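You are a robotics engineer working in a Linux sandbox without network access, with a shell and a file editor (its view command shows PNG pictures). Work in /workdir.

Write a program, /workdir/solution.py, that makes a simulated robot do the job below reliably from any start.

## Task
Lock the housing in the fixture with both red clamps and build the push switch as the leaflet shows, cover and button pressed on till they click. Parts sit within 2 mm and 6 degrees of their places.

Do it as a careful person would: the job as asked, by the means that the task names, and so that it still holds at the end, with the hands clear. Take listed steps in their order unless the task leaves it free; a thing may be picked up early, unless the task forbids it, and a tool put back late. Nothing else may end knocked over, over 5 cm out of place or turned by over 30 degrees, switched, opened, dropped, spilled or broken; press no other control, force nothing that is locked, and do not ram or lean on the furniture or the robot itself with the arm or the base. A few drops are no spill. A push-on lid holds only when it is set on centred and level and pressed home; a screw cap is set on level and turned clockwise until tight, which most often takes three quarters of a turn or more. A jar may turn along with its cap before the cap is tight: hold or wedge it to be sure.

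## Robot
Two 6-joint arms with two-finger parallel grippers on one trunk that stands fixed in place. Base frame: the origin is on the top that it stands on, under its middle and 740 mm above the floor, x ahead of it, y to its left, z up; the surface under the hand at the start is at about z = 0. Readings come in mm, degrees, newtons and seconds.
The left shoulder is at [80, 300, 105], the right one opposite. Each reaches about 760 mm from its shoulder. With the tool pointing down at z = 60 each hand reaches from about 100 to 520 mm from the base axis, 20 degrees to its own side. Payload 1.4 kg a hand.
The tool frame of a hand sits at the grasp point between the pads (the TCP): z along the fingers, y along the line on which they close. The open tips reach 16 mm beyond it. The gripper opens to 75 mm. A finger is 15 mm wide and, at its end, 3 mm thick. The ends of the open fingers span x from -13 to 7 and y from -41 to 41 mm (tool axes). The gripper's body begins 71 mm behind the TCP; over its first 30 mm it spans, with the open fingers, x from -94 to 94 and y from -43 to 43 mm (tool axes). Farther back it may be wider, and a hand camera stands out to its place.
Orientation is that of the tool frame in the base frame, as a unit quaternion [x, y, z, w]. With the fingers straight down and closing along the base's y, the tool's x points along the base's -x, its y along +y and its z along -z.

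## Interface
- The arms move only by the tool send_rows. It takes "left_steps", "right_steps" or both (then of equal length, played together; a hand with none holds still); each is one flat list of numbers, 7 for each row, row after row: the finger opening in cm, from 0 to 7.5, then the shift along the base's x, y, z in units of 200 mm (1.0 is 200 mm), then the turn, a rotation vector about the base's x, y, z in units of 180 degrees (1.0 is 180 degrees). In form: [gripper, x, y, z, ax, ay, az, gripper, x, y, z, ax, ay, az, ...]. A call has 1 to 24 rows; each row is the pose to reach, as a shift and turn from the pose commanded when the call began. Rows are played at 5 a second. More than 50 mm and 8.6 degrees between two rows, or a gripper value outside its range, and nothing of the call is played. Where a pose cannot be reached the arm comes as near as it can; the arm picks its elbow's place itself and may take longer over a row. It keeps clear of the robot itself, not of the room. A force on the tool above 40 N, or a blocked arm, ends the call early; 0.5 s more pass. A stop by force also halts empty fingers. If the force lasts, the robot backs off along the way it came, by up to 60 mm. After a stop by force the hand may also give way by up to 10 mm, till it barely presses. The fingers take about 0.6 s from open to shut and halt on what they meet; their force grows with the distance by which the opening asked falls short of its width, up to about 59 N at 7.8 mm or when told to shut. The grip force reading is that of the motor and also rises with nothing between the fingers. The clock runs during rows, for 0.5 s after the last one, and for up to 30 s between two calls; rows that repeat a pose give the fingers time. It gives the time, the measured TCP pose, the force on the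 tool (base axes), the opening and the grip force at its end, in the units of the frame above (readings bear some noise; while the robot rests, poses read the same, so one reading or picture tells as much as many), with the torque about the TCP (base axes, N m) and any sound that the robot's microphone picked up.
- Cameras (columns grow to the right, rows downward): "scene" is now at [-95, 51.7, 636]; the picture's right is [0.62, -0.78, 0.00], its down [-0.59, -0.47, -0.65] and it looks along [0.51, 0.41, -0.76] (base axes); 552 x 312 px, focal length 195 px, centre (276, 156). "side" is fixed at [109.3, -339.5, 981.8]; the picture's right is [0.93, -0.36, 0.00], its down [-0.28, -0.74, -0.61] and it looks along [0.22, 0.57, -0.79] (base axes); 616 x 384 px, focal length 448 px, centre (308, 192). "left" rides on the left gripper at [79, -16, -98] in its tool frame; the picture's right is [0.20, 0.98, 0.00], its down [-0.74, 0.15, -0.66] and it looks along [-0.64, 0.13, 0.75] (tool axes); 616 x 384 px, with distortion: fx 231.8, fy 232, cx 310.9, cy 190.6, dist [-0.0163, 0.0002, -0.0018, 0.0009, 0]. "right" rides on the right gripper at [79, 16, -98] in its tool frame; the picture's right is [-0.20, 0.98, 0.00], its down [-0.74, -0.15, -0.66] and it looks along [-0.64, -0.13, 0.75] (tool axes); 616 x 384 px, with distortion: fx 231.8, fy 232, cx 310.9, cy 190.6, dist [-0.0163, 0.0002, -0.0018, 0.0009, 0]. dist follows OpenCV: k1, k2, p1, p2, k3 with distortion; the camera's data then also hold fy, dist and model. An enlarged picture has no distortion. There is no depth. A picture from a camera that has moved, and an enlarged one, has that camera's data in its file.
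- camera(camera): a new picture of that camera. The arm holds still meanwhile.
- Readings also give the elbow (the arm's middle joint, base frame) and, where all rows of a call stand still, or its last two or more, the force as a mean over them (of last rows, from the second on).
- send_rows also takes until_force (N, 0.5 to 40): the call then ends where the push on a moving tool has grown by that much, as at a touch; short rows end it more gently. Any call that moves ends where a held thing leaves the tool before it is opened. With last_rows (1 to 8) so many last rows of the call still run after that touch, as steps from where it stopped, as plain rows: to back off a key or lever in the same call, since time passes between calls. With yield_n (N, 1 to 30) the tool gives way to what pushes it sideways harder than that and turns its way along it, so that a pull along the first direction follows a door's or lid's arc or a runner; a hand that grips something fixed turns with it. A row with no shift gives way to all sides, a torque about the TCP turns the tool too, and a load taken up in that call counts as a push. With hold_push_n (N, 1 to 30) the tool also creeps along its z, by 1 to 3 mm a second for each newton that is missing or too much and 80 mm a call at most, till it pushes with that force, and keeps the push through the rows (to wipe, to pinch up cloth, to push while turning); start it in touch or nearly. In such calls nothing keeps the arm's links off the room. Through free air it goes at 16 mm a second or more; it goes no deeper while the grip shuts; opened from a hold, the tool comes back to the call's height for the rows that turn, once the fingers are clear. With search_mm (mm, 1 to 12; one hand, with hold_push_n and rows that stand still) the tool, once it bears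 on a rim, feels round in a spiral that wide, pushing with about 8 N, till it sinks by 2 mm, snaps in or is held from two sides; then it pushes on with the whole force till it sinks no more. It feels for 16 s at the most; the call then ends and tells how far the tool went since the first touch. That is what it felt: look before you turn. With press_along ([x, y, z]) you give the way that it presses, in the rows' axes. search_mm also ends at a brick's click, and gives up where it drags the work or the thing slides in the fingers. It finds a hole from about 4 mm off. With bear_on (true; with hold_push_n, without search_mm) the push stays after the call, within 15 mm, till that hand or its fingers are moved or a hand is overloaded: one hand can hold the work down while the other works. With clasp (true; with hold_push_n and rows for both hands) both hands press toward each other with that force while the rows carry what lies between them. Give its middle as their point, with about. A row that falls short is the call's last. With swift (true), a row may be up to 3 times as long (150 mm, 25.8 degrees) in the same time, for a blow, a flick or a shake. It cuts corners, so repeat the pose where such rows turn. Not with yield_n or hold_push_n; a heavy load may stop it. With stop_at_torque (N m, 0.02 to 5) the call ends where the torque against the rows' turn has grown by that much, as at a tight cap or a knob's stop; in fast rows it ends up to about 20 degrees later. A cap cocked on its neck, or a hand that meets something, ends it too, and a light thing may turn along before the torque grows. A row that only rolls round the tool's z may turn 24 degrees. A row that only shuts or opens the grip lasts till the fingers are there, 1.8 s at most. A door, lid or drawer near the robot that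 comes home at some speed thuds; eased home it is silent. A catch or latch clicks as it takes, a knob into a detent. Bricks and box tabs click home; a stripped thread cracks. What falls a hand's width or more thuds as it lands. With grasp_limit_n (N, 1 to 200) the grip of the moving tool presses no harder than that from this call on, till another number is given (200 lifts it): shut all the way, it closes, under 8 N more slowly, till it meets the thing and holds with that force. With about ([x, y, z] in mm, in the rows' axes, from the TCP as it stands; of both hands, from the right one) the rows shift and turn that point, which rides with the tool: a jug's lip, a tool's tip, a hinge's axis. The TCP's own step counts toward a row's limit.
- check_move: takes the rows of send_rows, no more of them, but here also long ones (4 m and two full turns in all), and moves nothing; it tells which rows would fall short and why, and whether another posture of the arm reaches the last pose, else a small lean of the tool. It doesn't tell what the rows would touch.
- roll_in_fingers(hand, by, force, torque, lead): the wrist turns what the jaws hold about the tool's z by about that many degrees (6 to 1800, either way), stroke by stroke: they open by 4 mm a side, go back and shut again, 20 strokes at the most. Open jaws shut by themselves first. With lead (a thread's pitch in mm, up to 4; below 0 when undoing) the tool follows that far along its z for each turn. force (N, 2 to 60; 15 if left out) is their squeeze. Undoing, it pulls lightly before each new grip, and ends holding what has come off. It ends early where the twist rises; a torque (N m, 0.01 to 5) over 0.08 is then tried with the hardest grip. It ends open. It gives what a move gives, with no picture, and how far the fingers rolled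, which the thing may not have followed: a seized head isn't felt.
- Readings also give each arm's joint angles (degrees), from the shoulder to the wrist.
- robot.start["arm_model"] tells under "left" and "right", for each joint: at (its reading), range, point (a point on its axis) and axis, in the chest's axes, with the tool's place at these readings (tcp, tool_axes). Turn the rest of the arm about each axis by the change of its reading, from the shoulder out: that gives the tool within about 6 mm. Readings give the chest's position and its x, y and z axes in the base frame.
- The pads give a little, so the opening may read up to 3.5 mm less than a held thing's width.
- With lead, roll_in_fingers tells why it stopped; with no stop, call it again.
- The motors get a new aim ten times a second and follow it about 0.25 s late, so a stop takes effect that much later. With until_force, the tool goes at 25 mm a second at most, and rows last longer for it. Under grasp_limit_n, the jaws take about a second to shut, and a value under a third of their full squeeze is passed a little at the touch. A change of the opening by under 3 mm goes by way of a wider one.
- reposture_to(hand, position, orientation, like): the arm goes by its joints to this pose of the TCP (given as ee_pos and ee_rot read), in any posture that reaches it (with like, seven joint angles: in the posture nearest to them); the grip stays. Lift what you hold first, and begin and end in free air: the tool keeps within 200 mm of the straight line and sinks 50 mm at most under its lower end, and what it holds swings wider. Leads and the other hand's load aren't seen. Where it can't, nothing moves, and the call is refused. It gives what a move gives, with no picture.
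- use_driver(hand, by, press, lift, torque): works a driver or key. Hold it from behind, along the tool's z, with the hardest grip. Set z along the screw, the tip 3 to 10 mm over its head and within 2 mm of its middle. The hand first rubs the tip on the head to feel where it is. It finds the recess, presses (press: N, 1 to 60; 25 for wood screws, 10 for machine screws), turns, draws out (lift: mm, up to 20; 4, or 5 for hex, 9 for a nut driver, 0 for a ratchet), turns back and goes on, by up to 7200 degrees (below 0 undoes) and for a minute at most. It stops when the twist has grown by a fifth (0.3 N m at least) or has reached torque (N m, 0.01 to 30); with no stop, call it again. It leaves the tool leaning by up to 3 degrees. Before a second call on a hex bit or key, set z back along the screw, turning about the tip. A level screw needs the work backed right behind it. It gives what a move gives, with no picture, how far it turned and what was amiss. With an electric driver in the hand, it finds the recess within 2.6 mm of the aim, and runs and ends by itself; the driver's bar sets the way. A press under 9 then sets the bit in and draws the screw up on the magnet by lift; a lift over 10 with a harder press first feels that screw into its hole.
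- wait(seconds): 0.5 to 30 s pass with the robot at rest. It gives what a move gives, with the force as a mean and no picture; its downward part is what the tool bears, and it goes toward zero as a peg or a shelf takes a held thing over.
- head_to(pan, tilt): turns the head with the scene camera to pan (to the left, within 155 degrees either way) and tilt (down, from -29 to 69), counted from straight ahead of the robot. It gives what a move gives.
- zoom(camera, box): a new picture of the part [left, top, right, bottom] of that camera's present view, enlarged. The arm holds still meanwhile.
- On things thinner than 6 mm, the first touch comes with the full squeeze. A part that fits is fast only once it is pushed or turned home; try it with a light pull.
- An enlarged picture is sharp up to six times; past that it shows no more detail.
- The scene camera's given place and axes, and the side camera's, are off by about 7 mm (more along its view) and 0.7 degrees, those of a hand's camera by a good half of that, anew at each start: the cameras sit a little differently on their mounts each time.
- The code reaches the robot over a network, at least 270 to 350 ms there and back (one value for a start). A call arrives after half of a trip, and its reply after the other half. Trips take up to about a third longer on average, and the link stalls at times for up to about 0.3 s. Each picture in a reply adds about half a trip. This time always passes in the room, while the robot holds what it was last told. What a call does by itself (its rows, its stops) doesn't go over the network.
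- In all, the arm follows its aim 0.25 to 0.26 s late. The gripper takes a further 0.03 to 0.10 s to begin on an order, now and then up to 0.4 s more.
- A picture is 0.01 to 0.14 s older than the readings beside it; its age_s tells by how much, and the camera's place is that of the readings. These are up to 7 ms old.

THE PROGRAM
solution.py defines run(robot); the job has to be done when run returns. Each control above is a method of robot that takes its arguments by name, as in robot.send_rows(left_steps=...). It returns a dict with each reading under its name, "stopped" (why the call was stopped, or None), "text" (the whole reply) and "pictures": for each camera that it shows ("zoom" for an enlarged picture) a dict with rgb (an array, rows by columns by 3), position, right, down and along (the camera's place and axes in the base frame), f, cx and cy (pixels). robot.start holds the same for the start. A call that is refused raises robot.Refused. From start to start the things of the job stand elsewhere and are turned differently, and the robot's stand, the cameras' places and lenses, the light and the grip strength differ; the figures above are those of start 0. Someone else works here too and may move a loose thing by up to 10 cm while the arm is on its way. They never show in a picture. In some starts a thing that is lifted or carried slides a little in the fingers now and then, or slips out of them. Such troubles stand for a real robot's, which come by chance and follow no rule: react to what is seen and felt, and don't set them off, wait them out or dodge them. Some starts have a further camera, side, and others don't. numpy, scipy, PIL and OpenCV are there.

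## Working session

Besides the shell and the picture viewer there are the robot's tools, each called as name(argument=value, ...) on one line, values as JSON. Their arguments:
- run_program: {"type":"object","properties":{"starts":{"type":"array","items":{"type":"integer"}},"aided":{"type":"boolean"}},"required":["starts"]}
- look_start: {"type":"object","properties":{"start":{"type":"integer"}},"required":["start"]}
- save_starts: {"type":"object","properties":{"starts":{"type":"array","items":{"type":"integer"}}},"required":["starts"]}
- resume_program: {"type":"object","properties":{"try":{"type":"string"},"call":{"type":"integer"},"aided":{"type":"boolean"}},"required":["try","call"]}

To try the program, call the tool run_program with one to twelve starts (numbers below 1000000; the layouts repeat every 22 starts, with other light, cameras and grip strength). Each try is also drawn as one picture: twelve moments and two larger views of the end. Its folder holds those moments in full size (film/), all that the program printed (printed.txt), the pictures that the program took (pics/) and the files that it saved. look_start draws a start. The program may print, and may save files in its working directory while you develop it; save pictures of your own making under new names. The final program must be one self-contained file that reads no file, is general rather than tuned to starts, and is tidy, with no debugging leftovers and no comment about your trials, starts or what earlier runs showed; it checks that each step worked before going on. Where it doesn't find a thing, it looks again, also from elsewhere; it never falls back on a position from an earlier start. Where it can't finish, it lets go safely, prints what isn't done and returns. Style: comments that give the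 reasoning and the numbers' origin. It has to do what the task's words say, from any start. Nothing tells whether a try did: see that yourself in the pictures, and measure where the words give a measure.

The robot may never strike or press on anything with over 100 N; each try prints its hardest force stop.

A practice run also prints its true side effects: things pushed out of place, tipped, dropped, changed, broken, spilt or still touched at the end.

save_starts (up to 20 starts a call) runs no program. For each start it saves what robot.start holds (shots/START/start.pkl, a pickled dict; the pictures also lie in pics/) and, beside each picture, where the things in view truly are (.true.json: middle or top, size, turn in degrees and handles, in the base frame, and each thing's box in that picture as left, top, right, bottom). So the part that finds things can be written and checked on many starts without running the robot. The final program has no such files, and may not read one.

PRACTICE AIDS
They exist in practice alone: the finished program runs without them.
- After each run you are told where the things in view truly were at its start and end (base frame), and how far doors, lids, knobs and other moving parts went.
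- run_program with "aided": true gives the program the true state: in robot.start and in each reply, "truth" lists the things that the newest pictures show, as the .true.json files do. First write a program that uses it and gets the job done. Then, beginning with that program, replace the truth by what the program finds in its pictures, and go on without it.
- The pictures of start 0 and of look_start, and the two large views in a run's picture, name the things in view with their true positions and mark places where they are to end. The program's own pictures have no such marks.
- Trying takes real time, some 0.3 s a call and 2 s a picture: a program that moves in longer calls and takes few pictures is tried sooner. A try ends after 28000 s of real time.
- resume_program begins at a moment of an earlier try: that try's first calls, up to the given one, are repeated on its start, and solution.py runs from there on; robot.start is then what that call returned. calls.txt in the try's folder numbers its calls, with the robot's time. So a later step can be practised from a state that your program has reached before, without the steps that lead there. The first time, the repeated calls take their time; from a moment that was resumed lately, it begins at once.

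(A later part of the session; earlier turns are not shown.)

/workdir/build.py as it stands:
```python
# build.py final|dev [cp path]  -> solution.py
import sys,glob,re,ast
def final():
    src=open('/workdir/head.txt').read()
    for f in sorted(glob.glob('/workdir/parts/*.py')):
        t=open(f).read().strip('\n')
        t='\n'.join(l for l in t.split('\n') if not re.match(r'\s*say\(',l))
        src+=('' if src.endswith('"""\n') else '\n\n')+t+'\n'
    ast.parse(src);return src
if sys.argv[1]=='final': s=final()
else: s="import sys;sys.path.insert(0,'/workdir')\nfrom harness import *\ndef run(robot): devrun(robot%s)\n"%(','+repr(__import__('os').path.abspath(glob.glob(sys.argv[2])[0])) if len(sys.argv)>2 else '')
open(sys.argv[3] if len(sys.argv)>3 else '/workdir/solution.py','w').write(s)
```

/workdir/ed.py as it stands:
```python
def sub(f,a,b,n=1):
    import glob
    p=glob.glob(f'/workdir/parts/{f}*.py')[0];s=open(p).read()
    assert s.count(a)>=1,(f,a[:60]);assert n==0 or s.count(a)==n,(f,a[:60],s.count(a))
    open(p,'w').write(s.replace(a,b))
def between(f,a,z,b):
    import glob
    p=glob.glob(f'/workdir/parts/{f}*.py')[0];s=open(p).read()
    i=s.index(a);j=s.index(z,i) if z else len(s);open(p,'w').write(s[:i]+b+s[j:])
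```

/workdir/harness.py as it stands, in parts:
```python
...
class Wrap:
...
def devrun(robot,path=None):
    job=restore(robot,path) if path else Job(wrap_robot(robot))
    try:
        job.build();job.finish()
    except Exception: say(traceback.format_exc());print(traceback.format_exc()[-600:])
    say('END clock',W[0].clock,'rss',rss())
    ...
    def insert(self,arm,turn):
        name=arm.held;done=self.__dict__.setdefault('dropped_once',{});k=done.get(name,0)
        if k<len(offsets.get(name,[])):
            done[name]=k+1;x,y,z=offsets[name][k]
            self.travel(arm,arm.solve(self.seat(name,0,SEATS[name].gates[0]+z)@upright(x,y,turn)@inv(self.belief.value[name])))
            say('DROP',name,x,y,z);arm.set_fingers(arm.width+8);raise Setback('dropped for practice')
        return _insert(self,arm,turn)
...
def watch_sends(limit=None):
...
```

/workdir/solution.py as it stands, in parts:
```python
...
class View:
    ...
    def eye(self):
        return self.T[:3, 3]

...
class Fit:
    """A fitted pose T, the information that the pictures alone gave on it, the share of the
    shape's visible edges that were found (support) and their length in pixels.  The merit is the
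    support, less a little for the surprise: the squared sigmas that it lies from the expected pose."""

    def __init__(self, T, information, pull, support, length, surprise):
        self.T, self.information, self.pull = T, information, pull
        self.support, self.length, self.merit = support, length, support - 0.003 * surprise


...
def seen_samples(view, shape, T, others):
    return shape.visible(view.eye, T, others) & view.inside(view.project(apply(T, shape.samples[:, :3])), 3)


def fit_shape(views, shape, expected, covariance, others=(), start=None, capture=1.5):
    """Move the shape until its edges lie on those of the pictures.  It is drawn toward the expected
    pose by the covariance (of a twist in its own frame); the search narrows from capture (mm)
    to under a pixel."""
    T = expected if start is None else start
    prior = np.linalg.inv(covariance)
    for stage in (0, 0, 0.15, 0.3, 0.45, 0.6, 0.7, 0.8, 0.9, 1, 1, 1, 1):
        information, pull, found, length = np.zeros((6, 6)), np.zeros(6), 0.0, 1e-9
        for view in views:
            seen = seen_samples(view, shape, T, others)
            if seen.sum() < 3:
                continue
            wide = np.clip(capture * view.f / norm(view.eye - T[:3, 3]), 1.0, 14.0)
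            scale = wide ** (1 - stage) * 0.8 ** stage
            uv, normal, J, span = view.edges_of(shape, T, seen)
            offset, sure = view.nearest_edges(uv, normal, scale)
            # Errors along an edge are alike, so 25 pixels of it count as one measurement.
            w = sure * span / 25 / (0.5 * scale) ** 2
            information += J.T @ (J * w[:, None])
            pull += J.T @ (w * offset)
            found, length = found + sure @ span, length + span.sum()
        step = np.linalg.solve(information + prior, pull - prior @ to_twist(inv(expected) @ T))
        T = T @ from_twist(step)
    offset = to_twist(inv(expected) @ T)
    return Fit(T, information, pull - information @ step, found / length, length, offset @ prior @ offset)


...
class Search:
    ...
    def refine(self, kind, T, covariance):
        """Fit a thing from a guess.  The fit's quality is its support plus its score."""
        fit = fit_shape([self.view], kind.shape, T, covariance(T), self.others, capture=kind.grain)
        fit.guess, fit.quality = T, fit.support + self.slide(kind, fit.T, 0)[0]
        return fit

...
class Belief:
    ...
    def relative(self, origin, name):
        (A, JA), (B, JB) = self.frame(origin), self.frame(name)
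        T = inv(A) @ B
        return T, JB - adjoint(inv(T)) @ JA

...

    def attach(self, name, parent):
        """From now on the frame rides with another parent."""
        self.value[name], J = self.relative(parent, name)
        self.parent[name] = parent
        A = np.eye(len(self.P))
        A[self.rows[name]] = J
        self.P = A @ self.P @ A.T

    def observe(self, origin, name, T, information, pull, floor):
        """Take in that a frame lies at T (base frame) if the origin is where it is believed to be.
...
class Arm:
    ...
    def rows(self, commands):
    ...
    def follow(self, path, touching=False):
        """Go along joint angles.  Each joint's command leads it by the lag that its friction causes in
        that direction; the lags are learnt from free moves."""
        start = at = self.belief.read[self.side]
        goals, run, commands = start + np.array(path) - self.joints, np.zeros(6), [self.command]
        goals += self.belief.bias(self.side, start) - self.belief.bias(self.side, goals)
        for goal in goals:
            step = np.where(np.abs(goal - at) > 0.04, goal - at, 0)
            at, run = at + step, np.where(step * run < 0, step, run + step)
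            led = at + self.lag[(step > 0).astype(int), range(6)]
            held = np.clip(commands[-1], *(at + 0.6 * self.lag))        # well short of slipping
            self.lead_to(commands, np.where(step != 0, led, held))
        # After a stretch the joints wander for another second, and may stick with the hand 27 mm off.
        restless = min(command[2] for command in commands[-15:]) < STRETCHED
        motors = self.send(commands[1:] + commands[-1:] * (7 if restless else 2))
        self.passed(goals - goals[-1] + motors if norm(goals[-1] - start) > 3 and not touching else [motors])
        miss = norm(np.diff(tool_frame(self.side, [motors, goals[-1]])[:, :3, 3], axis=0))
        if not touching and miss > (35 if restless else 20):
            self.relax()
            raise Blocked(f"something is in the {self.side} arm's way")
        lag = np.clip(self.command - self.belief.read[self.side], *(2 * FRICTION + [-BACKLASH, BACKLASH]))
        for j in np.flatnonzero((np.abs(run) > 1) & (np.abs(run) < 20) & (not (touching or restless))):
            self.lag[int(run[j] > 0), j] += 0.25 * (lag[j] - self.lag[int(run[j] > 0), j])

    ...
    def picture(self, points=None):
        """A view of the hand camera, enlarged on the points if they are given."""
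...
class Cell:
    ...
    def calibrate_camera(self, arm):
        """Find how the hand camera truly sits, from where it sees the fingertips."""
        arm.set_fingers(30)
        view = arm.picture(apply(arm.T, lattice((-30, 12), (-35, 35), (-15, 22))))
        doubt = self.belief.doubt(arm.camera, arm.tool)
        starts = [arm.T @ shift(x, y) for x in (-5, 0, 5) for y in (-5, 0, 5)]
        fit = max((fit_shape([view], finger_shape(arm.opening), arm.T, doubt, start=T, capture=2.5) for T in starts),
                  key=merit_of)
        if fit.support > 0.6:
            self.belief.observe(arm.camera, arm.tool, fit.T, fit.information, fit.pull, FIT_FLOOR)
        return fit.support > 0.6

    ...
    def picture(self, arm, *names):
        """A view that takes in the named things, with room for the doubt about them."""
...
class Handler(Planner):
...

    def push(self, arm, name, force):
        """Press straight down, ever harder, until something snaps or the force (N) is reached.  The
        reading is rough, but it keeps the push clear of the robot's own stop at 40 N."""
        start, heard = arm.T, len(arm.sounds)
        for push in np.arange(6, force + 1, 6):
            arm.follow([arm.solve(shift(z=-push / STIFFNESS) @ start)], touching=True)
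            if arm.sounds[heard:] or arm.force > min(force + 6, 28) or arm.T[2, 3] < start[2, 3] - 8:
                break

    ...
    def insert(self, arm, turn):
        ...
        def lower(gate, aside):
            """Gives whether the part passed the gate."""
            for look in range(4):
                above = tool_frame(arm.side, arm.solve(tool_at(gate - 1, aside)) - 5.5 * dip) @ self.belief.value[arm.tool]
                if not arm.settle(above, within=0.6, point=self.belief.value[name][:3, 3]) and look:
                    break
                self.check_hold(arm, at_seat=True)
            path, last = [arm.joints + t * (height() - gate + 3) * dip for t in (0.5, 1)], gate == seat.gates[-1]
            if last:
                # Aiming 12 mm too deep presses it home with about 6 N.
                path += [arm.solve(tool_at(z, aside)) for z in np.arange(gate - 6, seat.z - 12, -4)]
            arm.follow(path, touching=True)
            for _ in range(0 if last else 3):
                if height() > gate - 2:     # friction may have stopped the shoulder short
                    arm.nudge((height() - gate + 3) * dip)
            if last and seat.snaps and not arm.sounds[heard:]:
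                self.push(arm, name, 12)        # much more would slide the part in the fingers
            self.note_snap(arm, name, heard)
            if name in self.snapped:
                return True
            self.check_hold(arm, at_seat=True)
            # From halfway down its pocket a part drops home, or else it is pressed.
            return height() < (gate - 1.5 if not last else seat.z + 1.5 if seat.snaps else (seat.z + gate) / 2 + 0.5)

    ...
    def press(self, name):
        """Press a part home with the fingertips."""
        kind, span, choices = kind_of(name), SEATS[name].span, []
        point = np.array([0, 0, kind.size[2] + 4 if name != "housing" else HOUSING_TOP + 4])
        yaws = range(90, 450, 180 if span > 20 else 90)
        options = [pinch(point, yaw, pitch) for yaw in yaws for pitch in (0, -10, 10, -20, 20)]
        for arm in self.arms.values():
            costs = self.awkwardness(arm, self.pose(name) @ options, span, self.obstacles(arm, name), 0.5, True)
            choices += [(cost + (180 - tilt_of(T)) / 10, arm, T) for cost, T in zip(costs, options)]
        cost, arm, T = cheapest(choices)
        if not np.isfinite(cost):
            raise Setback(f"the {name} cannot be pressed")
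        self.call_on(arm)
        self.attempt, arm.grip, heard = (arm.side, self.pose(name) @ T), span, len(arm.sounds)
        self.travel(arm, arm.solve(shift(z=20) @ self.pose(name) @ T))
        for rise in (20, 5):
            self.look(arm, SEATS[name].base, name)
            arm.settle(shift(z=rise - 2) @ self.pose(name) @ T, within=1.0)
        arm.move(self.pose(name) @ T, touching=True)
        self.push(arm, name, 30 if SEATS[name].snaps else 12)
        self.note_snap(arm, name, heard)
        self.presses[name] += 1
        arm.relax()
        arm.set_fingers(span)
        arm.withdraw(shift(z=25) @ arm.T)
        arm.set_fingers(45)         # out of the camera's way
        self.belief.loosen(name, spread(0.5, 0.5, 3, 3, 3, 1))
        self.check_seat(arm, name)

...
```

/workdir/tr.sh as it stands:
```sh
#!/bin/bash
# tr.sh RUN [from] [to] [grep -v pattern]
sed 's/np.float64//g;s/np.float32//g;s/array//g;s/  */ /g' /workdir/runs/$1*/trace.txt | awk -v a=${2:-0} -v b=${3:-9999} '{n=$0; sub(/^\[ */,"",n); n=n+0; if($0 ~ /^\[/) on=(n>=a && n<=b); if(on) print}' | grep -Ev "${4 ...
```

```bash
cd /workdir && python3 - <<'E'
from ed import *
import re,glob
sub('50','''    def attach(self, name, parent):
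        """From now on the frame rides with another parent."""
        self.value[name], J = self.relative(parent, name)
        self.parent[name] = parent
        A = np.eye(len(self.P))
        A[self.rows[name]] = J
        self.P = A @ self.P @ A.T

''','')
sub('85','def push(self, arm, name, force):','def push(self, arm, force):')
sub('85','self.push(arm, name, 12)        #','self.push(arm, 12)      #')
sub('85','self.push(arm, name, 30 if','self.push(arm, 30 if')
sub('60','may stick with the hand 27 mm off.','may stick with the hand up to 30 mm off.')
sub('40','''def fit_shape(views, shape, expected, covariance, others=(), start=None, capture=1.5):
    """Move the shape until its edges lie on those of the pictures.''','''def fit_shape(view, shape, expected, covariance, others=(), start=None, capture=1.5):
    """Move the shape until its edges lie on those of the picture.''')
sub('40','''        for view in views:
            seen = seen_samples(view, shape, T, others)
            if seen.sum() < 3:
                continue
''','''        seen = seen_samples(view, shape, T, others)
        if seen.sum() >= 3:
''')
sub('40','''            information += J.T @ (J * w[:, None])
            pull += J.T @ (w * offset)
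            found, length = found + sure @ span, length + span.sum()
''','''            information, pull = J.T @ (J * w[:, None]), J.T @ (w * offset)
            found, length = sure @ span, span.sum() + 1e-9
''')
sub('40','the information that the pictures alone gave','the information that the picture alone gave')
for f in glob.glob('parts/*.py'):
    s=open(f).read();t=s.replace('fit_shape([view],','fit_shape(view,').replace('fit_shape([self.view],','fit_shape(self.view,')
    if t!=s: open(f,'w').write(t)
E
python3 build.py final && cp solution.py safe_066.py && grep -n "fit_shape(" solution.py | cut -c1-100 && sed -n '/^def fit_shape/,/return Fit/p' solution.py && python3 -c "import solution"
```

```text
731:def fit_shape(view, shape, expected, covariance, others=(), start=None, capture=1.5):
855:        fit = fit_shape(self.view, kind.shape, T, covariance(T), self.others, capture=kind.grain
1460:        fit = max((fit_shape(view, finger_shape(arm.opening), arm.T, doubt, start=T, capture=2.
1481:        best = max((fit_shape(view, kind.shape, expected, doubt, others, start, capture) for st
1487:                best = max(best, fit_shape(view, kind.shape, expected, doubt, others, start, ki
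1606:        fit = max((fit_shape(view, plates_shape(), np.eye(4), doubt, others, T, 5) for T in sta
1632:                fit = max((fit_shape(view, kind.sketch, guess, doubt, search.others, T, step / 
def fit_shape(view, shape, expected, covariance, others=(), start=None, capture=1.5):
    """Move the shape until its edges lie on those of the picture.  It is drawn toward the expected
    pose by the covariance (of a twist in its own frame); the search narrows from capture (mm)
    to under a pixel."""
    T = expected if start is None else start
    prior = np.linalg.inv(covariance)
    for stage in (0, 0, 0.15, 0.3, 0.45, 0.6, 0.7, 0.8, 0.9, 1, 1, 1, 1):
        information, pull, found, length = np.zeros((6, 6)), np.zeros(6), 0.0, 1e-9
        seen = seen_samples(view, shape, T, others)
        if seen.sum() >= 3:
            wide = np.clip(capture * view.f / norm(view.eye - T[:3, 3]), 1.0, 14.0)
            scale = wide ** (1 - stage) * 0.8 ** stage
            uv, normal, J, span = view.edges_of(shape, T, seen)
            offset, sure = view.nearest_edges(uv, normal, scale)
            # Errors along an edge are alike, so 25 pixels of it count as one measurement.
            w = sure * span / 25 / (0.5 * scale) ** 2
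            information, pull = J.T @ (J * w[:, None]), J.T @ (w * offset)
            found, length = sure @ span, span.sum() + 1e-9
        step = np.linalg.solve(information + prior, pull - prior @ to_twist(inv(expected) @ T))
        T = T @ from_twist(step)
    offset = to_twist(inv(expected) @ T)
    return Fit(T, information, pull - information @ step, found / length, length, offset @ prior @ offset)
```

run_program(starts=[181,182,183,184,185,187])

```text
start 181: the program ran to its end; ended at 711 s after 384 calls; force stops 0; side effects: none; picture: runs/066_start181/film.png
truly, at the start (base frame, mm): long switch housing middle [153.0, 174.0, 11.0], turned 100.0 degrees; orange mains terminal middle [702.0, 349.0, 13.0], turned -161.0 degrees; green load terminal middle [146.0, -46.0, 13.0], turned -113.0 degrees; contact unit middle [478.0, 437.0, 20.0], turned 152.0 degrees; cord grip middle [434.0, 97.0, 12.0], turned 26.0 degrees; cord grip middle [230.0, -212.0, 12.0], turned 108.0 degrees; pilot lamp middle [491.0, 246.0, 16.0], turned -18.0 degrees; switch cover middle [324.0, -30.0, 10.0], turned 33.0 degrees; button cap middle [105.0, -127.0, 8.0], turned 115.0 degrees; left swing clamp middle [371.0, 199.0, 83.0], turned to 0.0 degrees (shut 90.0, open 0.0); right swing clamp middle [253.0, 82.0, 83.0], turned to 0.0 degrees (shut 90.0, open 0.0); leaflet middle [524.0, -93.0, 133.0], turned -125.0 degrees
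truly, at the end (base frame, mm): long switch housing middle [314.0, 138.0, 73.0], turned -135.0 degrees; orange mains terminal middle [334.0, 167.0, 82.0], turned -135.0 degrees; green load terminal middle [286.0, 119.0, 82.0], turned -135.0 degrees; cord grip middle [302.0, 102.0, 81.0], turned 45.0 degrees; cord grip middle [350.0, 149.0, 81.0], turned 45.0 degrees; pilot lamp middle [327.0, 125.0, 85.0], turned -65.0 degrees; switch cover middle [314.0, 138.0, 89.0], turned -135.0 degrees; button cap middle [309.0, 143.0, 109.0], turned 112.0 degrees; left swing clamp middle [371.0, 194.0, 83.0], turned to 90.0 degrees (shut 90.0, open 0.0); right swing clamp middle [259.0, 82.0, 83.0], turned to 90.0 degrees (shut 90.0, open 0.0)
truly, parts that move: left swing clamp turns from 90 (shut) to 0 (open) degrees: 0 at the start, 0 to 90 on the way, 90 at the end; right swing clamp turns from 90 (shut) to 0 (open) degrees: 0 at the start, 0 to 90 on the way, 90 at the end
the switch is built and clamped

start 182: the program ran to its end; ended at 740 s after 396 calls; force stops 0; side effects: none; picture: runs/066_start182/film.png
truly, at the start (base frame, mm): long switch housing middle [463.0, 559.0, 11.0], turned 77.0 degrees; orange mains terminal middle [112.0, 366.0, 13.0], turned -139.0 degrees; green load terminal middle [332.0, -269.0, 13.0], turned 56.0 degrees; contact unit middle [361.0, 154.0, 20.0], turned 23.0 degrees; cord grip middle [388.0, 64.0, 12.0], turned -169.0 degrees; cord grip middle [241.0, -143.0, 12.0], turned 179.0 degrees; pilot lamp middle [75.0, 499.0, 16.0], turned 103.0 degrees; switch cover middle [147.0, 79.0, 10.0], turned 34.0 degrees; button cap middle [303.0, -61.0, 8.0], turned -13.0 degrees; left swing clamp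 middle [271.0, 253.0, 83.0], turned to 0.0 degrees (shut 90.0, open 0.0); right swing clamp middle [271.0, 87.0, 83.0], turned to 0.0 degrees (shut 90.0, open 0.0); leaflet middle [589.0, 111.0, 133.0], turned -81.0 degrees
truly, at the end (base frame, mm): long switch housing middle [275.0, 170.0, 73.0], turned -90.0 degrees; orange mains terminal middle [269.0, 204.0, 82.0], turned -90.0 degrees; green load terminal middle [269.0, 136.0, 82.0], turned -90.0 degrees; contact unit middle [269.0, 171.0, 89.0], turned -90.0 degrees; cord grip middle [292.0, 204.0, 81.0], turned -91.0 degrees; cord grip middle [293.0, 137.0, 81.0], turned -90.0 degrees; pilot lamp middle [293.0, 170.0, 85.0], turned 8.0 degrees; switch cover middle [275.0, 170.0, 89.0], turned -90.0 degrees; button cap middle [269.0, 171.0, 109.0], turned -8.0 degrees; left swing clamp middle [275.0, 249.0, 83.0], turned to 90.0 degrees (shut 90.0, open 0.0); right swing clamp middle [275.0, 91.0, 83.0], turned to 90.0 degrees (shut 90.0, open 0.0)
truly, parts that move: left swing clamp turns from 90 (shut) to 0 (open) degrees: 0 at the start, 0 to 90 on the way, 90 at the end; right swing clamp turns from 90 (shut) to 0 (open) degrees: 0 at the start, 0 to 90 on the way, 90 at the end
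setback: the left arm would come too near to the robot's body
setback: the left arm would come too near to the robot's body
the switch is built and clamped

start 183: the program ran to its end; ended at 742 s after 375 calls; force stops 0; side effects: none; picture: runs/066_start183/film.png
truly, at the start (base frame, mm): long switch housing middle [701.0, 231.0, 11.0], turned -84.0 degrees; orange mains terminal middle [619.0, 459.0, 13.0], turned 115.0 degrees; green load terminal middle [281.0, 231.0, 13.0], turned 133.0 degrees; contact unit middle [451.0, 342.0, 20.0], turned -34.0 degrees; cord grip middle [133.0, -28.0, 12.0], turned 39.0 degrees; cord grip middle [87.0, -154.0, 12.0], turned -118.0 degrees; pilot lamp middle [535.0, 486.0, 16.0], turned 67.0 degrees; switch cover middle [111.0, 138.0, 10.0], turned -143.0 degrees; button cap middle [31.0, 181.0, 8.0], turned -120.0 degrees; left swing clamp middle [371.0, 199.0, 83.0], turned to 0.0 degrees (shut 90.0, open 0.0); leaflet middle [522.0, -12.0, 133.0], turned -150.0 degrees; right swing clamp middle [253.0, 82.0, 83.0], turned to 0.0 degrees (shut 90.0, open 0.0)
truly, at the end (base frame, mm): long switch housing middle [315.0, 138.0, 73.0], turned -135.0 degrees; orange mains terminal middle [334.0, 167.0, 82.0], turned -135.0 degrees; green load terminal middle [286.0, 119.0, 82.0], turned -135.0 degrees; contact unit middle [311.0, 143.0, 89.0], turned -135.0 degrees; cord grip middle [303.0, 102.0, 81.0], turned 45.0 degrees; cord grip middle [351.0, 150.0, 81.0], turned 45.0 degrees; pilot lamp middle [328.0, 126.0, 85.0], turned 25.0 degrees; switch cover middle [315.0, 138.0, 89.0], turned -135.0 degrees; button cap middle [311.0, 143.0, 109.0], turned -128.0 degrees; left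 swing clamp middle [371.0, 194.0, 83.0], turned to 90.0 degrees (shut 90.0, open 0.0); right swing clamp middle [259.0, 82.0, 83.0], turned to 90.0 degrees (shut 90.0, open 0.0); leaflet middle [522.0, -12.0, 133.0], turned -150.0 degrees
truly, parts that move: left swing clamp turns from 90 (shut) to 0 (open) degrees: 0 at the start, 0 to 90 on the way, 90 at the end; right swing clamp turns from 90 (shut) to 0 (open) degrees: 0 at the start, 0 to 90 on the way, 90 at the end
setback: the left arm would come too near to the robot's body
setback: the left arm would come too near to the robot's body
setback: no free way for the left arm
the switch is built and clamped

start 184: the program ran to its end; ended at 3973 s after 2614 calls; force stops 1, the hardest at 40 N; side effects: none; picture: runs/066_start184/film.png
truly, at the start (base frame, mm): long switch housing middle [206.0, 488.0, 11.0], turned 30.0 degrees; orange mains terminal middle [401.0, 570.0, 13.0], turned -87.0 degrees; green load terminal middle [146.0, 52.0, 13.0], turned 20.0 degrees; contact unit middle [113.0, 372.0, 20.0], turned 135.0 degrees; cord grip middle [352.0, -226.0, 12.0], turned 84.0 degrees; cord grip middle [428.0, -163.0, 12.0], turned -58.0 degrees; pilot lamp middle [324.0, 356.0, 16.0], turned -137.0 degrees; switch cover middle [-15.0, 151.0, 10.0], turned -36.0 degrees; button cap middle [217.0, -97.0, 8.0], turned -14.0 degrees; left swing clamp middle [221.0, 303.0, 83.0], turned to 0.0 degrees (shut 90.0, open 0.0); leaflet middle [461.0, 259.0, 133.0], turned -94.0 degrees; right swing clamp middle [221.0, 137.0, 83.0], turned to 0.0 degrees (shut 90.0, open 0.0)
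truly, at the end (base frame, mm): long switch housing middle [225.0, 220.0, 73.0], turned -90.0 degrees; orange mains terminal middle [219.0, 253.0, 82.0], turned -90.0 degrees; green load terminal middle [219.0, 185.0, 82.0], turned -90.0 degrees; contact unit middle [219.0, 220.0, 89.0], turned -90.0 degrees; cord grip middle [242.0, 254.0, 81.0], turned -90.0 degrees; cord grip middle [243.0, 186.0, 81.0], turned 90.0 degrees; pilot lamp middle [243.0, 220.0, 85.0], turned 173.0 degrees; switch cover middle [225.0, 220.0, 89.0], turned -90.0 degrees; button cap middle [219.0, 220.0, 109.0], turned 35.0 degrees; left swing clamp middle [225.0, 299.0, 83.0], turned to 90.0 degrees (shut 90.0, open 0.0); right swing clamp middle [225.0, 141.0, 83.0], turned to 90.0 degrees (shut 90.0, open 0.0); leaflet middle [461.0, 259.0, 133.0], turned -94.0 degrees
truly, parts that move: left swing clamp turns from 90 (shut) to 0 (open) degrees: 0 at the start, 0 to 90 on the way, 90 at the end; right swing clamp turns from 90 (shut) to 0 (open) degrees: 0 at the start, 0 to 90 on the way, 90 at the end
setback: the left arm reports: out of reach
setback: the left arm reports: out of reach
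setback: the left arm would come too near to the robot's body
setback: the fixture cannot be made out
setback: the fixture cannot be made out
setback: the fixture cannot be made out
setback: the fingers did not close on the orange terminal
setback: the fixture cannot be made out
setback: the green terminal does not go in
setback: the green terminal does not go in
setback: the green terminal does not go in
setback: the green terminal does not go in
setback: the left arm reports: out of reach
setback: the left arm reports: stopped in row 10 (left hand): the force on the tool passed its limit at 40 N (the readings are from after the stop); the commanded pose is now the measured one
setback: the fixture cannot be made out
the switch is built and clamped

start 185: the program ran to its end; ended at 689 s after 374 calls; force stops 0; side effects: none; picture: runs/066_start185/film.png
truly, at the start (base frame, mm): long switch housing middle [74.0, 551.0, 11.0], turned 141.0 degrees; orange mains terminal middle [368.0, 383.0, 13.0], turned 142.0 degrees; green load terminal middle [147.0, -117.0, 13.0], turned 165.0 degrees; contact unit middle [264.0, 479.0, 20.0], turned 109.0 degrees; cord grip middle [97.0, 58.0, 12.0], turned -127.0 degrees; cord grip middle [347.0, -119.0, 12.0], turned -46.0 degrees; pilot lamp middle [345.0, 621.0, 16.0], turned -104.0 degrees; switch cover middle [117.0, 137.0, 10.0], turned 15.0 degrees; button cap middle [325.0, -7.0, 8.0], turned 44.0 degrees; left swing clamp middle [271.0, 253.0, 83.0], turned to 0.0 degrees (shut 90.0, open 0.0); leaflet middle [560.0, 121.0, 133.0], turned -96.0 degrees; right swing clamp middle [271.0, 87.0, 83.0], turned to 0.0 degrees (shut 90.0, open 0.0)
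truly, at the end (base frame, mm): long switch housing middle [275.0, 170.0, 73.0], turned -90.0 degrees; orange mains terminal middle [268.0, 205.0, 82.0], turned -90.0 degrees; green load terminal middle [268.0, 137.0, 82.0], turned -90.0 degrees; contact unit middle [268.0, 170.0, 89.0], turned -90.0 degrees; cord grip middle [292.0, 137.0, 81.0], turned -90.0 degrees; cord grip middle [292.0, 205.0, 81.0], turned 90.0 degrees; pilot lamp middle [292.0, 170.0, 85.0], turned -100.0 degrees; switch cover middle [275.0, 170.0, 89.0], turned -90.0 degrees; button cap middle [268.0, 170.0, 109.0], turned 83.0 degrees; left swing clamp middle [275.0, 249.0, 83.0], turned to 90.0 degrees (shut 90.0, open 0.0); right swing clamp middle [275.0, 91.0, 83.0], turned to 90.0 degrees (shut 90.0, open 0.0)
truly, parts that move: left swing clamp turns from 90 (shut) to 0 (open) degrees: 0 at the start, 0 to 90 on the way, 90 at the end; right swing clamp turns from 90 (shut) to 0 (open) degrees: 0 at the start, 0 to 90 on the way, 90 at the end
setback: the left arm reports: out of reach
the switch is built and clamped

start 187: the program ran to its end; ended at 688 s after 388 calls; force stops 0; side effects: none; picture: runs/066_start187/film.png
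truly, at the start (base frame, mm): long switch housing middle [567.0, 532.0, 11.0], turned -137.0 degrees; orange mains terminal middle [670.0, 538.0, 13.0], turned -19.0 degrees; green load terminal middle [281.0, 218.0, 13.0], turned -111.0 degrees; contact unit middle [569.0, 361.0, 20.0], turned 8.0 degrees; cord grip middle [275.0, 340.0, 12.0], turned -107.0 degrees; cord grip middle [210.0, 87.0, 12.0], turned 98.0 degrees; pilot lamp middle [338.0, 385.0, 16.0], turned -138.0 degrees; switch cover middle [139.0, 25.0, 10.0], turned 88.0 degrees; button cap middle [234.0, -116.0, 8.0], turned -90.0 degrees; leaflet middle [519.0, -23.0, 133.0], turned -150.0 degrees; right swing clamp middle [324.0, 152.0, 83.0], turned to 0.0 degrees (shut 90.0, open 0.0); left swing clamp middle [442.0, 270.0, 83.0], turned to 0.0 degrees (shut 90.0, open 0.0)
truly, at the end (base frame, mm): long switch housing middle [386.0, 209.0, 73.0], turned -135.0 degrees; orange mains terminal middle [405.0, 238.0, 82.0], turned -135.0 degrees; green load terminal middle [357.0, 189.0, 82.0], turned -135.0 degrees; contact unit middle [381.0, 214.0, 89.0], turned -135.0 degrees; cord grip middle [374.0, 172.0, 81.0], turned -135.0 degrees; cord grip middle [422.0, 221.0, 81.0], turned 45.0 degrees; pilot lamp middle [398.0, 197.0, 85.0], turned -174.0 degrees; switch cover middle [386.0, 209.0, 89.0], turned -135.0 degrees; button cap middle [381.0, 214.0, 109.0], turned -53.0 degrees; left swing clamp middle [442.0, 265.0, 83.0], turned to 90.0 degrees (shut 90.0, open 0.0); right swing clamp middle [329.0, 152.0, 83.0], turned to 90.0 degrees (shut 90.0, open 0.0); leaflet middle [519.0, -23.0, 133.0], turned -150.0 degrees
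truly, parts that move: right swing clamp turns from 90 (shut) to 0 (open) degrees: 0 at the start, 0 to 90 on the way, 90 at the end; left swing clamp turns from 90 (shut) to 0 (open) degrees: 0 at the start, 0 to 90 on the way, 90 at the end
the switch is built and clamped
```

```bash
cd /workdir; ls runs/066_start184/pics | wc -l; ls runs/066_start184/pics | grep png | tr '\n' ' ' | cut -c1-3000; ls -d runs/*start{8,30,52,74,96,118,140,162} 2>/dev/null; cat mont.py
```

```text
780
000_left.png 000_right.png 000_scene.png 000_side.png 010_scene.png 011_zoom.png 012_zoom.png 013_zoom.png 014_zoom.png 015_zoom.png 016_zoom.png 017_zoom.png 018_zoom.png 019_zoom.png 023_scene.png 024_zoom.png 025_zoom.png 026_zoom.png 027_zoom.png 028_zoom.png 029_zoom.png 030_zoom.png 031_zoom.png 032_zoom.png 035_zoom.png 037_zoom.png 040_zoom.png 042_zoom.png 045_zoom.png 050_zoom.png 054_zoom.png 058_zoom.png 061_zoom.png 063_zoom.png 067_zoom.png 071_zoom.png 074_right.png 076_zoom.png 079_zoom.png 081_zoom.png 085_zoom.png 090_zoom.png 094_zoom.png 096_left.png 099_zoom.png 1004_zoom.png 1017_zoom.png 1026_zoom.png 1028_zoom.png 1041_zoom.png 104_right.png 1050_zoom.png 1059_zoom.png 1066_zoom.png 1068_zoom.png 1078_zoom.png 1089_zoom.png 1098_zoom.png 109_left.png 1104_zoom.png 1106_zoom.png 1114_zoom.png 111_zoom.png 1127_zoom.png 1136_zoom.png 1142_zoom.png 1144_zoom.png 1148_zoom.png 114_zoom.png 1160_zoom.png 116_zoom.png 1174_zoom.png 1187_zoom.png 118_zoom.png 1200_zoom.png 1202_zoom.png 1209_zoom.png 1218_zoom.png 121_zoom.png 1226_zoom.png 1232_zoom.png 1234_zoom.png 1241_zoom.png 1247_zoom.png 124_zoom.png 1250_zoom.png 1252_zoom.png 1259_zoom.png 1270_zoom.png 127_zoom.png 1280_zoom.png 1286_zoom.png 1288_zoom.png 1297_zoom.png 1311_zoom.png 1324_zoom.png 1333_zoom.png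 1335_zoom.png 1339_zoom.png 133_zoom.png 1342_zoom.png 1356_zoom.png 1369_zoom.png 1385_zoom.png 1388_zoom.png 1399_zoom.png 139_zoom.png 1406_zoom.png 1419_zoom.png 142_zoom.png 1432_zoom.png 1434_zoom.png 1444_zoom.png 1456_zoom.png 1469_zoom.png 146_zoom.png 1482_zoom.png 1484_zoom.png 148_zoom.png 1498_zoom.png 1510_zoom.png 1523_zoom.png 152_zoom.png 1537_zoom.png 1539_zoom.png 154_zoom.png 1553_zoom.png 1562_zoom.png 1571_zoom.png 1580_zoom.png 1582_zoom.png 1596_zoom.png 1609_zoom.png 1623_zoom.png 162_zoom.png 1636_zoom.png 1638_zoom.png 1645_zoom.png 1650_zoom.png 1657_zoom.png 166_zoom.png 1670_zoom.png 1672_zoom.png 1676_zoom.png 1686_zoom.png 168_zoom.png 1699_zoom.png 170_zoom.png 1710_zoom.png 1714_zoom.png 1716_zoom.png 1723_zoom.png 1730_zoom.png 1743_zoom.png 1750_zoom.png 1752_zoom.png 1758_zoom.png 1771_zoom.png 1782_zoom.png 1789_zoom.png 178_zoom.png 1791_zoom.png 1806_zoom.png 1813_zoom.png 1815_zoom.png 1817_zoom.png 1823_zoom.png 1833_zoom.png 183_zoom.png 1840_zoom.png 1846_zoom.png 1848_zoom.png 1853_zoom.png 1859_zoom.png 1865_zoom.png 186_zoom.png 1870_zoom.png 1872_zoom.png 1876_zoom.png 1883_zoom.png 1891_zoom.png 1896_zoom.png 1909_zoom.png 1911_zoom.png 1925_zoom.png 1938_zoom.png 1951_zoom.png 1960_zoom.png 1962_zoom.png 1976_zoom.png 1981_zoom.png 1983_zoom.png 1985_zoom.png 1996_zoom.png 2001_zoom.png 2014_zoom.png 2027_zoom.png 2029_zoom.png 2037_zoom.png 203_zoom.png 2042_zoom.png 2048_zoom.png 2052_zoom.png 2054_zoom.png 2068_zoom.png 206_zoom.png 2074_zoom.png 2081_zoom.png 2086_zoom.png 2088_zoom.png 2092_zoom.png 2106_zoom.png 2119_zoom.png 2124_zoom.png 2129_zoom.png 2131_zoom.png 2137_zoom.png 2143_zoom.png 214_zoom.png
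runs/011_start8
runs/035_start8
runs/037_start8
runs/045_start52
runs/050_start96
runs/054_start140
import sys,cv2,numpy as np
def mont(files,out,cols=2,scale=1.0,label=True):
    ims=[cv2.imread(f) if isinstance(f,str) else f for f in files]
    ims=[cv2.resize(i,None,fx=scale,fy=scale,interpolation=cv2.INTER_CUBIC if scale>1 else cv2.INTER_AREA) for i in ims]
    h=max(i.shape[0] for i in ims);w=max(i.shape[1] for i in ims)
    rows=(len(ims)+cols-1)//cols
    M=np.zeros((rows*h,cols*w,3),np.uint8)
    for k,i in enumerate(ims):
        if label and isinstance(files[k],str):
            cv2.putText(i,files[k].split('/')[-1][:-4],(3,12),0,0.45,(0,255,255),1)
        M[k//cols*h:k//cols*h+i.shape[0],k%cols*w:k%cols*w+i.shape[1]]=i
    cv2.imwrite(out,M)
if __name__=='__main__':
    mont(sys.argv[4:],sys.argv[1],int(sys.argv[2]),float(sys.argv[3]))
```

View /workdir/runs/066_start184/film.png

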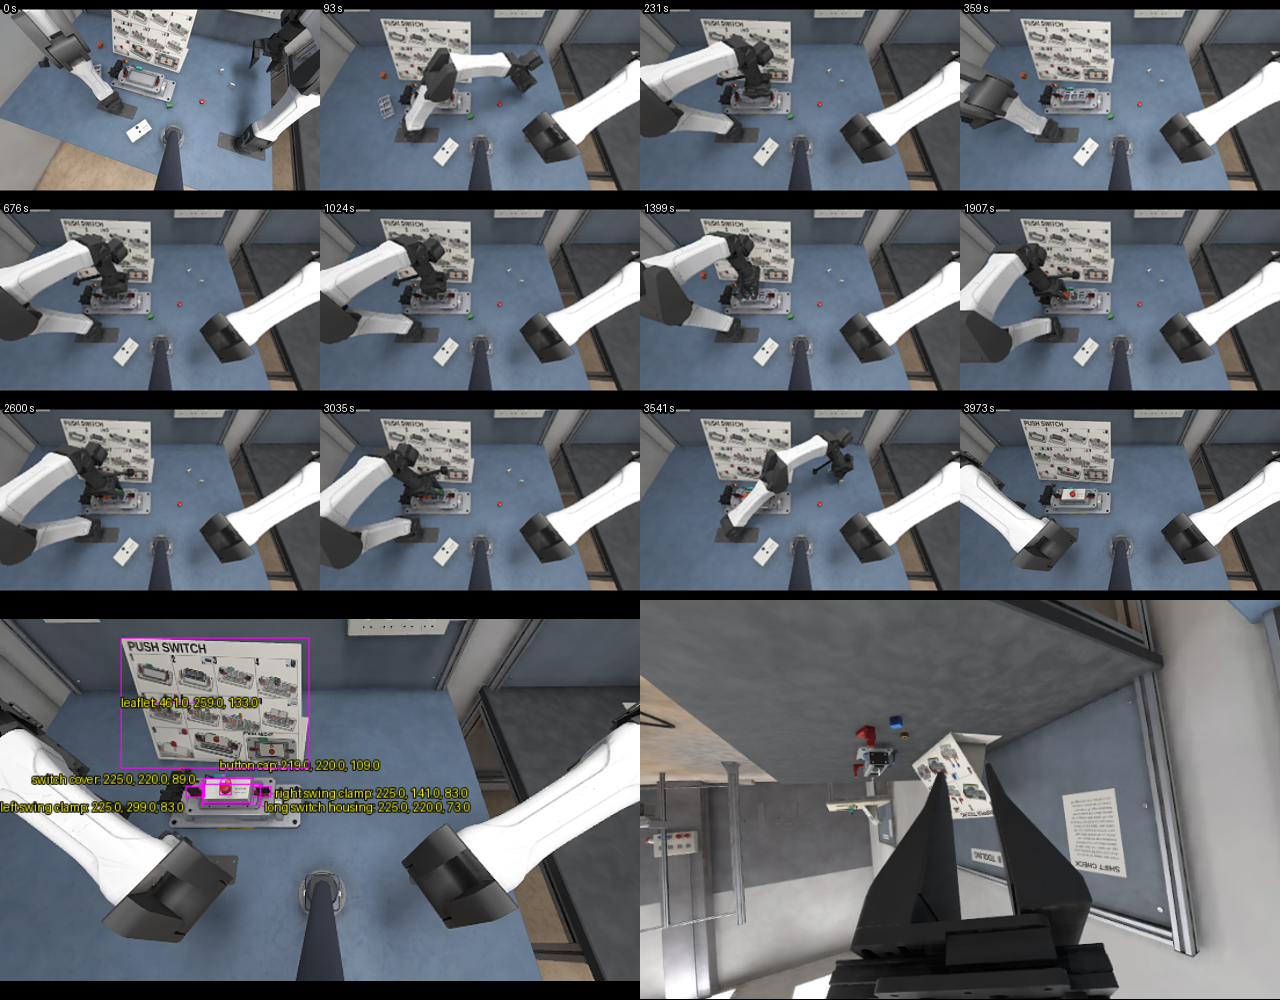

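```bash
cd /workdir && ls runs/066_start184/pics | grep png | sed 's/_.*//' | sort -n | tr '\n' ' ' | cut -c1-700; cat > solution.py <<'E'
import sys;sys.path.insert(0,'/workdir')
from harness import *
def run(robot):
    watch_sends(300)
    with suppress(SystemExit): devrun(robot)
E
```

```text
000 000 000 000 010 011 012 013 014 015 016 017 018 019 023 024 025 026 027 028 029 030 031 032 035 037 040 042 045 050 054 058 061 063 067 071 074 076 079 081 085 090 094 096 099 104 109 111 114 116 118 121 124 127 133 139 142 146 148 152 154 162 166 168 170 178 183 186 203 206 214 216 231 245 261 264 278 291 305 319 321 325 339 353 366 380 382 397 410 424 437 439 454 467 481 494 496 511 524 538 551 553 568 581 595 608 610 614 628 641 655 668 670 684 698 711 724 726 741 754 767 781 783 797 810 824 837 839 848 850 865 878 893 895 909 921 931 943 945 950 952 966 979 997 1004 1017 1026 1028 1041 1050 1059 1066 1068 1078 1089 1098 1104 1106 1114 1127 1136 1142 1144 1148 1160 1174 1187 1200 1202
```

run_program(starts=[184])

```text
start 184: the program ran to its end; ended at 641 s after 301 calls; force stops 0; side effects: sw mains is still touched; picture: runs/067_start184/film.png
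truly, at the start (base frame, mm): long switch housing middle [206.0, 488.0, 11.0], turned 30.0 degrees; orange mains terminal middle [401.0, 570.0, 13.0], turned -87.0 degrees; green load terminal middle [146.0, 52.0, 13.0], turned 20.0 degrees; contact unit middle [113.0, 372.0, 20.0], turned 135.0 degrees; cord grip middle [352.0, -226.0, 12.0], turned 84.0 degrees; cord grip middle [428.0, -163.0, 12.0], turned -58.0 degrees; pilot lamp middle [324.0, 356.0, 16.0], turned -137.0 degrees; switch cover middle [-15.0, 151.0, 10.0], turned -36.0 degrees; button cap middle [217.0, -97.0, 8.0], turned -14.0 degrees; left swing clamp middle [221.0, 303.0, 83.0], turned to 0.0 degrees (shut 90.0, open 0.0); leaflet middle [461.0, 259.0, 133.0], turned -94.0 degrees; right swing clamp middle [221.0, 137.0, 83.0], turned to 0.0 degrees (shut 90.0, open 0.0)
truly, at the end (base frame, mm): long switch housing middle [225.0, 220.0, 73.0], turned -90.0 degrees; orange mains terminal middle [219.0, 254.0, 102.0], turned -91.0 degrees; green load terminal middle [146.0, 52.0, 13.0], turned 20.0 degrees; contact unit middle [219.0, 220.0, 89.0], turned -90.0 degrees; cord grip middle [352.0, -226.0, 12.0], turned 84.0 degrees; cord grip middle [428.0, -163.0, 12.0], turned -58.0 degrees; pilot lamp middle [324.0, 356.0, 16.0], turned -137.0 degrees; switch cover middle [-15.0, 151.0, 10.0], turned -36.0 degrees; button cap middle [217.0, -97.0, 8.0], turned -14.0 degrees; left swing clamp middle [225.0, 299.0, 83.0], turned to 90.0 degrees (shut 90.0, open 0.0); right swing clamp middle [225.0, 141.0, 83.0], turned to 90.0 degrees (shut 90.0, open 0.0); leaflet middle [461.0, 259.0, 133.0], turned -94.0 degrees
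truly, parts that move: left swing clamp turns from 90 (shut) to 0 (open) degrees: 0 at the start, 0 to 90 on the way, 90 at the end; right swing clamp turns from 90 (shut) to 0 (open) degrees: 0 at the start, 0 to 90 on the way, 90 at the end
setback: the left arm reports: out of reach
setback: the left arm reports: out of reach
setback: the button is not to be found
setback: the housing cannot be gripped
setback: the housing cannot be gripped
```

```bash
cd /workdir; W=170 ./tr.sh 067_start184 105 300 " send | follow | fit |route|hints|inspect"
```

```text
[105] explore [ 40. 480. 0.] 0.5258637721003602
[108] explore [500. 520. 0.] 0.468614361320265
[110] explore [-100. 0. 0.] 0.4389958931102773
[113] explore [320. 220. 0.] 0.41833143581301185
[115] explore [320. 340. 0.] 0.32150184691502626
[117] explore [320. 80. 0.] 0.31980605906179604
[119] explore [140. 300. 0.] 0.27310220306073324
[123] explore [200. 40. 0.] 0.23574801177684487
[127] explore [ 40. -40. 0.] 0.20044099747776045
[129] explore [200. 400. 0.] 0.19713728566982558
[131] explore [340. 360. 0.] 0.19108425637794488
[136] explore [360. 580. 0.] 0.5466155946927752
[138] SETBACK the button is not to be found 
[138] FIND button
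[138] explore [460. 580. 0.] 0.3412154107468414
[140] explore [260. 540. 0.] 0.19998275657540088
[156] FOUND button (216.9 -94.7 -0.0 | -0.0 -0.0 8.0)
[156] ADVANCE housing clock 329.9
[156] choice housing inf False
[156] stroke housing inf False
[156] SETBACK the housing cannot be gripped 
[156] ADVANCE housing clock 329.9
[156] FIND housing
[165] top housing sup 0.19 q 0.62 L760 (23.5 -0.3 11.2 | -7.4 -22.2 2.3)
[165] top housing sup 0.19 q 0.66 L759 (22.2 -0.2 12.7 | -7.6 -23.6 2.4)
[165] top housing sup 0.25 q 0.65 L561 (0.0 -3.7 3.5 | -13.7 9.0 0.5)
[165] top housing sup 0.20 q 0.68 L742 (22.0 -0.1 13.8 | -7.9 -24.7 2.4)
[165] top housing sup 0.62 q 1.23 L694 (102.8 176.3 -21.1 | -48.5 6.7 7.4)
[165] top housing sup 0.24 q 0.84 L1937 (22.2 24.2 10.7 | -15.6 33.6 7.3)
[165] top housing sup 0.44 q 0.95 L1071 (-19.9 154.0 5.7 | 22.7 54.6 -1.2)
[165] top housing sup 0.30 q 0.81 L1457 (84.5 145.8 49.7 | -39.5 3.0 -16.6)
[165] top time 10.2 rss 395
[167] FOUND housing (403.3 118.1 39.9 | -31.4 40.9 -78.4)
[167] ADVANCE housing clock 375.4
[167] choice housing inf False
[167] SETBACK the housing cannot be gripped 
[167] ADVANCE housing clock 375.4
[167] FIND housing
[174] top housing sup 0.13 q 0.52 L1883 (1.0 1.4 0.7 | -3.1 1.2 1.4)
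[174] top housing sup 0.13 q 0.50 L1860 (0.8 0.7 -0.0 | -2.5 1.1 -0.1)
[174] top housing sup 0.13 q 0.53 L2197 (5.1 0.8 9.3 | -9.3 -1.4 1.4)
[174] top housing sup 0.14 q 0.53 L2206 (6.7 1.4 12.2 | -7.6 -2.1 2.4)
[174] top housing sup 0.49 q 1.03 L928 (70.5 201.0 32.0 | -45.5 16.2 -1.4)
[174] top housing sup 0.37 q 0.98 L2217 (80.2 147.7 21.2 | 3.7 7.8 -3.0)
[174] top housing sup 0.38 q 1.00 L303 (9.4 183.3 97.2 | -40.0 28.7 19.1)
[174] top time 11.4 rss 395
[174] explore [380. 20. 0.] 0.719843884430035
[192] FOUND housing (208.7 491.4 -0.0 | 0.0 -0.0 30.1)
[192] ADVANCE housing clock 438.0
[192] choice housing 1.1 ('left', '(0.0 0.0 22.9 | 0.0 180.0 0.0)', '(0.0 0.0 0.0 | 0.0 0.0 0.0)', (75.0))
[195] settle (2.5 0.1 -0.5 | -0.3 0.6 -0.2) -> (-1.1 0.8 -1.7 | -0.4 -0.2 -0.5) in 1
[198] settle (2.5 1.0 -0.5 | -0.2 0.5 -0.3) -> (-0.9 0.0 -0.2 | 0.3 -0.3 -0.1) in 1
[199] settle (-0.1 0.0 -0.1 | 0.2 -0.2 -0.1) -> (-0.1 0.0 -0.1 | 0.2 -0.2 -0.1) in 0
[200] closed 55.3 56.0 56.0
[202] ADVANCE housing clock 451.9
[202] deliver housing 0.9023530489009685 inf False
[205] settle (-0.4 -1.0 17.7 | -0.8 -0.7 -0.1) -> (-0.0 0.3 -0.6 | -0.0 0.2 0.1) in 1
[209] settle (0.3 0.5 -0.9 | -0.0 1.0 0.1) -> (0.1 0.1 -0.4 | 0.0 0.9 -0.1) in 3
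[213] settle (-0.3 0.4 -0.9 | 0.1 0.9 0.0) -> (0.6 0.2 0.5 | -0.0 0.1 -0.0) in 3
[216] settle (0.6 0.3 -0.0 | -0.0 -0.1 0.1) -> (0.3 -0.1 0.2 | -0.1 -0.4 -0.2) in 2
[217] entry (0.3 1.1 4.2 | 1.5 -0.6 -0.0)
[218] down (0.4 0.1 64.0 | 0.4 -0.1 -0.1) 17.2 []
[219] seen (0.4 0.1 64.2 | 0.5 0.1 0.1)
[223] seat housing (-0.3 0.4 -0.2 | 0.4 -0.7 -0.1)
[223] ADVANCE left clamp clock 489.1
[225] settle (-1.3 0.6 -0.6 | -0.2 -0.6 -0.3) -> (-1.3 0.6 -0.6 | -0.2 -0.6 -0.3) in 0
[228] settle (1.3 0.1 1.4 | -0.0 0.4 -0.2) -> (1.0 0.1 -0.6 | -0.0 -0.6 -0.2) in 1
[229] settle (1.2 0.1 -0.9 | -0.0 -0.5 -0.2) -> (1.2 0.1 -0.9 | -0.0 -0.5 -0.2) in 0
[231] TEXT send_rows None heard: click
[232] turned (-84.3 0.8 -0.1 | 0.6 -0.2 91.0) [5.3, 2.2, 2.3] ['heard: click']
[236] clamp left clamp 89.76800712344179
[236] ADVANCE right clamp clock 513.3
[239] settle (1.3 0.4 0.9 | 0.3 -0.8 0.3) -> (0.3 -0.1 -0.3 | -0.1 0.0 -0.0) in 1
[241] settle (-0.9 0.1 0.9 | -0.0 0.9 0.0) -> (-0.9 0.1 0.9 | -0.0 0.9 0.0) in 0
[243] TEXT send_rows None heard: click
[244] turned (83.0 -1.8 0.1 | 0.0 -0.3 -90.4) [5.3, -4.6, 2.3] ['heard: click']
[248] clamp right clamp 90.00464175486572
[248] ADVANCE contact unit clock 537.5
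[248] choice contact unit 15.2 ('left', '(2.8 -4.9 46.3 | -76.4 -132.3 -20.5)', '(0.0 0.0 0.0 | 0.0 0.0 0.0)', (20.0))
[248] stroke contact unit -5.087810791285169 ('left', '(108.7 353.3 39.6 | 96.8 -114.9 5.7)', ([ 55., -1., 48., -18., 3., 26.]), ([ 18.2, 103.4, 0. ]), ([-13.1, 25.7, 26.
[257] raked (19.5 5.8 -3.4 | -2.0 6.4 1.1) 4.5 (109.7 353.6 39.7 | 96.7 -114.9 5.6) (109.7 353.6 39.7 | 96.7 -114.9 5.6)
[258] ADVANCE contact unit clock 558.8
[258] FIND contact unit
[260] FOUND contact unit (119.4 453.6 0.0 | 0.0 0.0 126.9)
[260] ADVANCE contact unit clock 561.0
[260] choice contact unit 1.1 ('left', '(-0.0 -0.0 31.4 | 0.0 180.0 0.0)', '(0.0 0.0 0.0 | 0.0 0.0 0.0)', (48.0))
[262] settle (-1.7 1.1 -0.3 | 0.1 0.3 0.0) -> (-1.7 1.1 -0.3 | 0.1 0.3 0.0) in 0
[264] settle (-0.2 0.9 -0.7 | 0.1 0.7 -0.1) -> (-0.2 0.9 -0.7 | 0.1 0.7 -0.1) in 0
[265] closed 28.1 29.0 29.0
[267] ADVANCE contact unit clock 573.9
[267] deliver contact unit 0.9396762998010341 inf False
[271] settle (0.4 0.6 17.2 | -1.6 -1.1 0.2) -> (0.3 0.3 1.1 | -0.1 -0.0 -0.2) in 1
[274] settle (0.6 0.6 0.4 | -0.2 -0.5 -0.2) -> (0.6 -0.4 1.4 | 0.3 -0.3 -0.6) in 2
[275] settle (0.4 -0.4 1.3 | 0.3 -0.6 -0.5) -> (0.4 -0.4 1.3 | 0.3 -0.6 -0.5) in 0
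[275] entry (0.6 1.2 5.7 | 1.9 -0.6 -0.5)
[276] down (0.0 -0.4 8.2 | 0.1 -0.4 -0.2) 16.1 []
[277] seen (-0.1 -0.4 8.9 | -0.3 -0.6 -0.3)
[281] seat contact unit (0.1 -0.0 0.8 | -0.8 -0.1 -0.1)
[281] ADVANCE orange terminal clock 603.6
[281] choice orange terminal 1.4 ('left', '(-0.0 -2.0 32.2 | -122.0 122.0 10.7)', '(0.0 0.0 0.0 | 0.0 0.0 0.0)', (42.0))
[284] settle (0.7 1.1 -0.6 | 0.1 0.3 0.1) -> (0.7 1.1 -0.6 | 0.1 0.3 0.1) in 0
[292] settle (2.4 0.9 4.4 | 0.3 0.6 -0.2) -> (0.2 0.8 1.1 | 0.3 -0.0 -0.2) in 6
[293] settle (0.5 1.0 1.2 | 0.3 0.1 -0.2) -> (0.5 1.0 1.2 | 0.3 0.1 -0.2) in 0
[294] closed 21.3 22.0 22.0
[296] ADVANCE orange terminal clock 628.6
[296] deliver orange terminal 0.7679036627842084 inf False
[300] settle (2.2 -0.3 15.7 | 0.3 -2.0 -0.0) -> (0.2 0.3 1.3 | -0.0 0.1 -0.2) in 1
```

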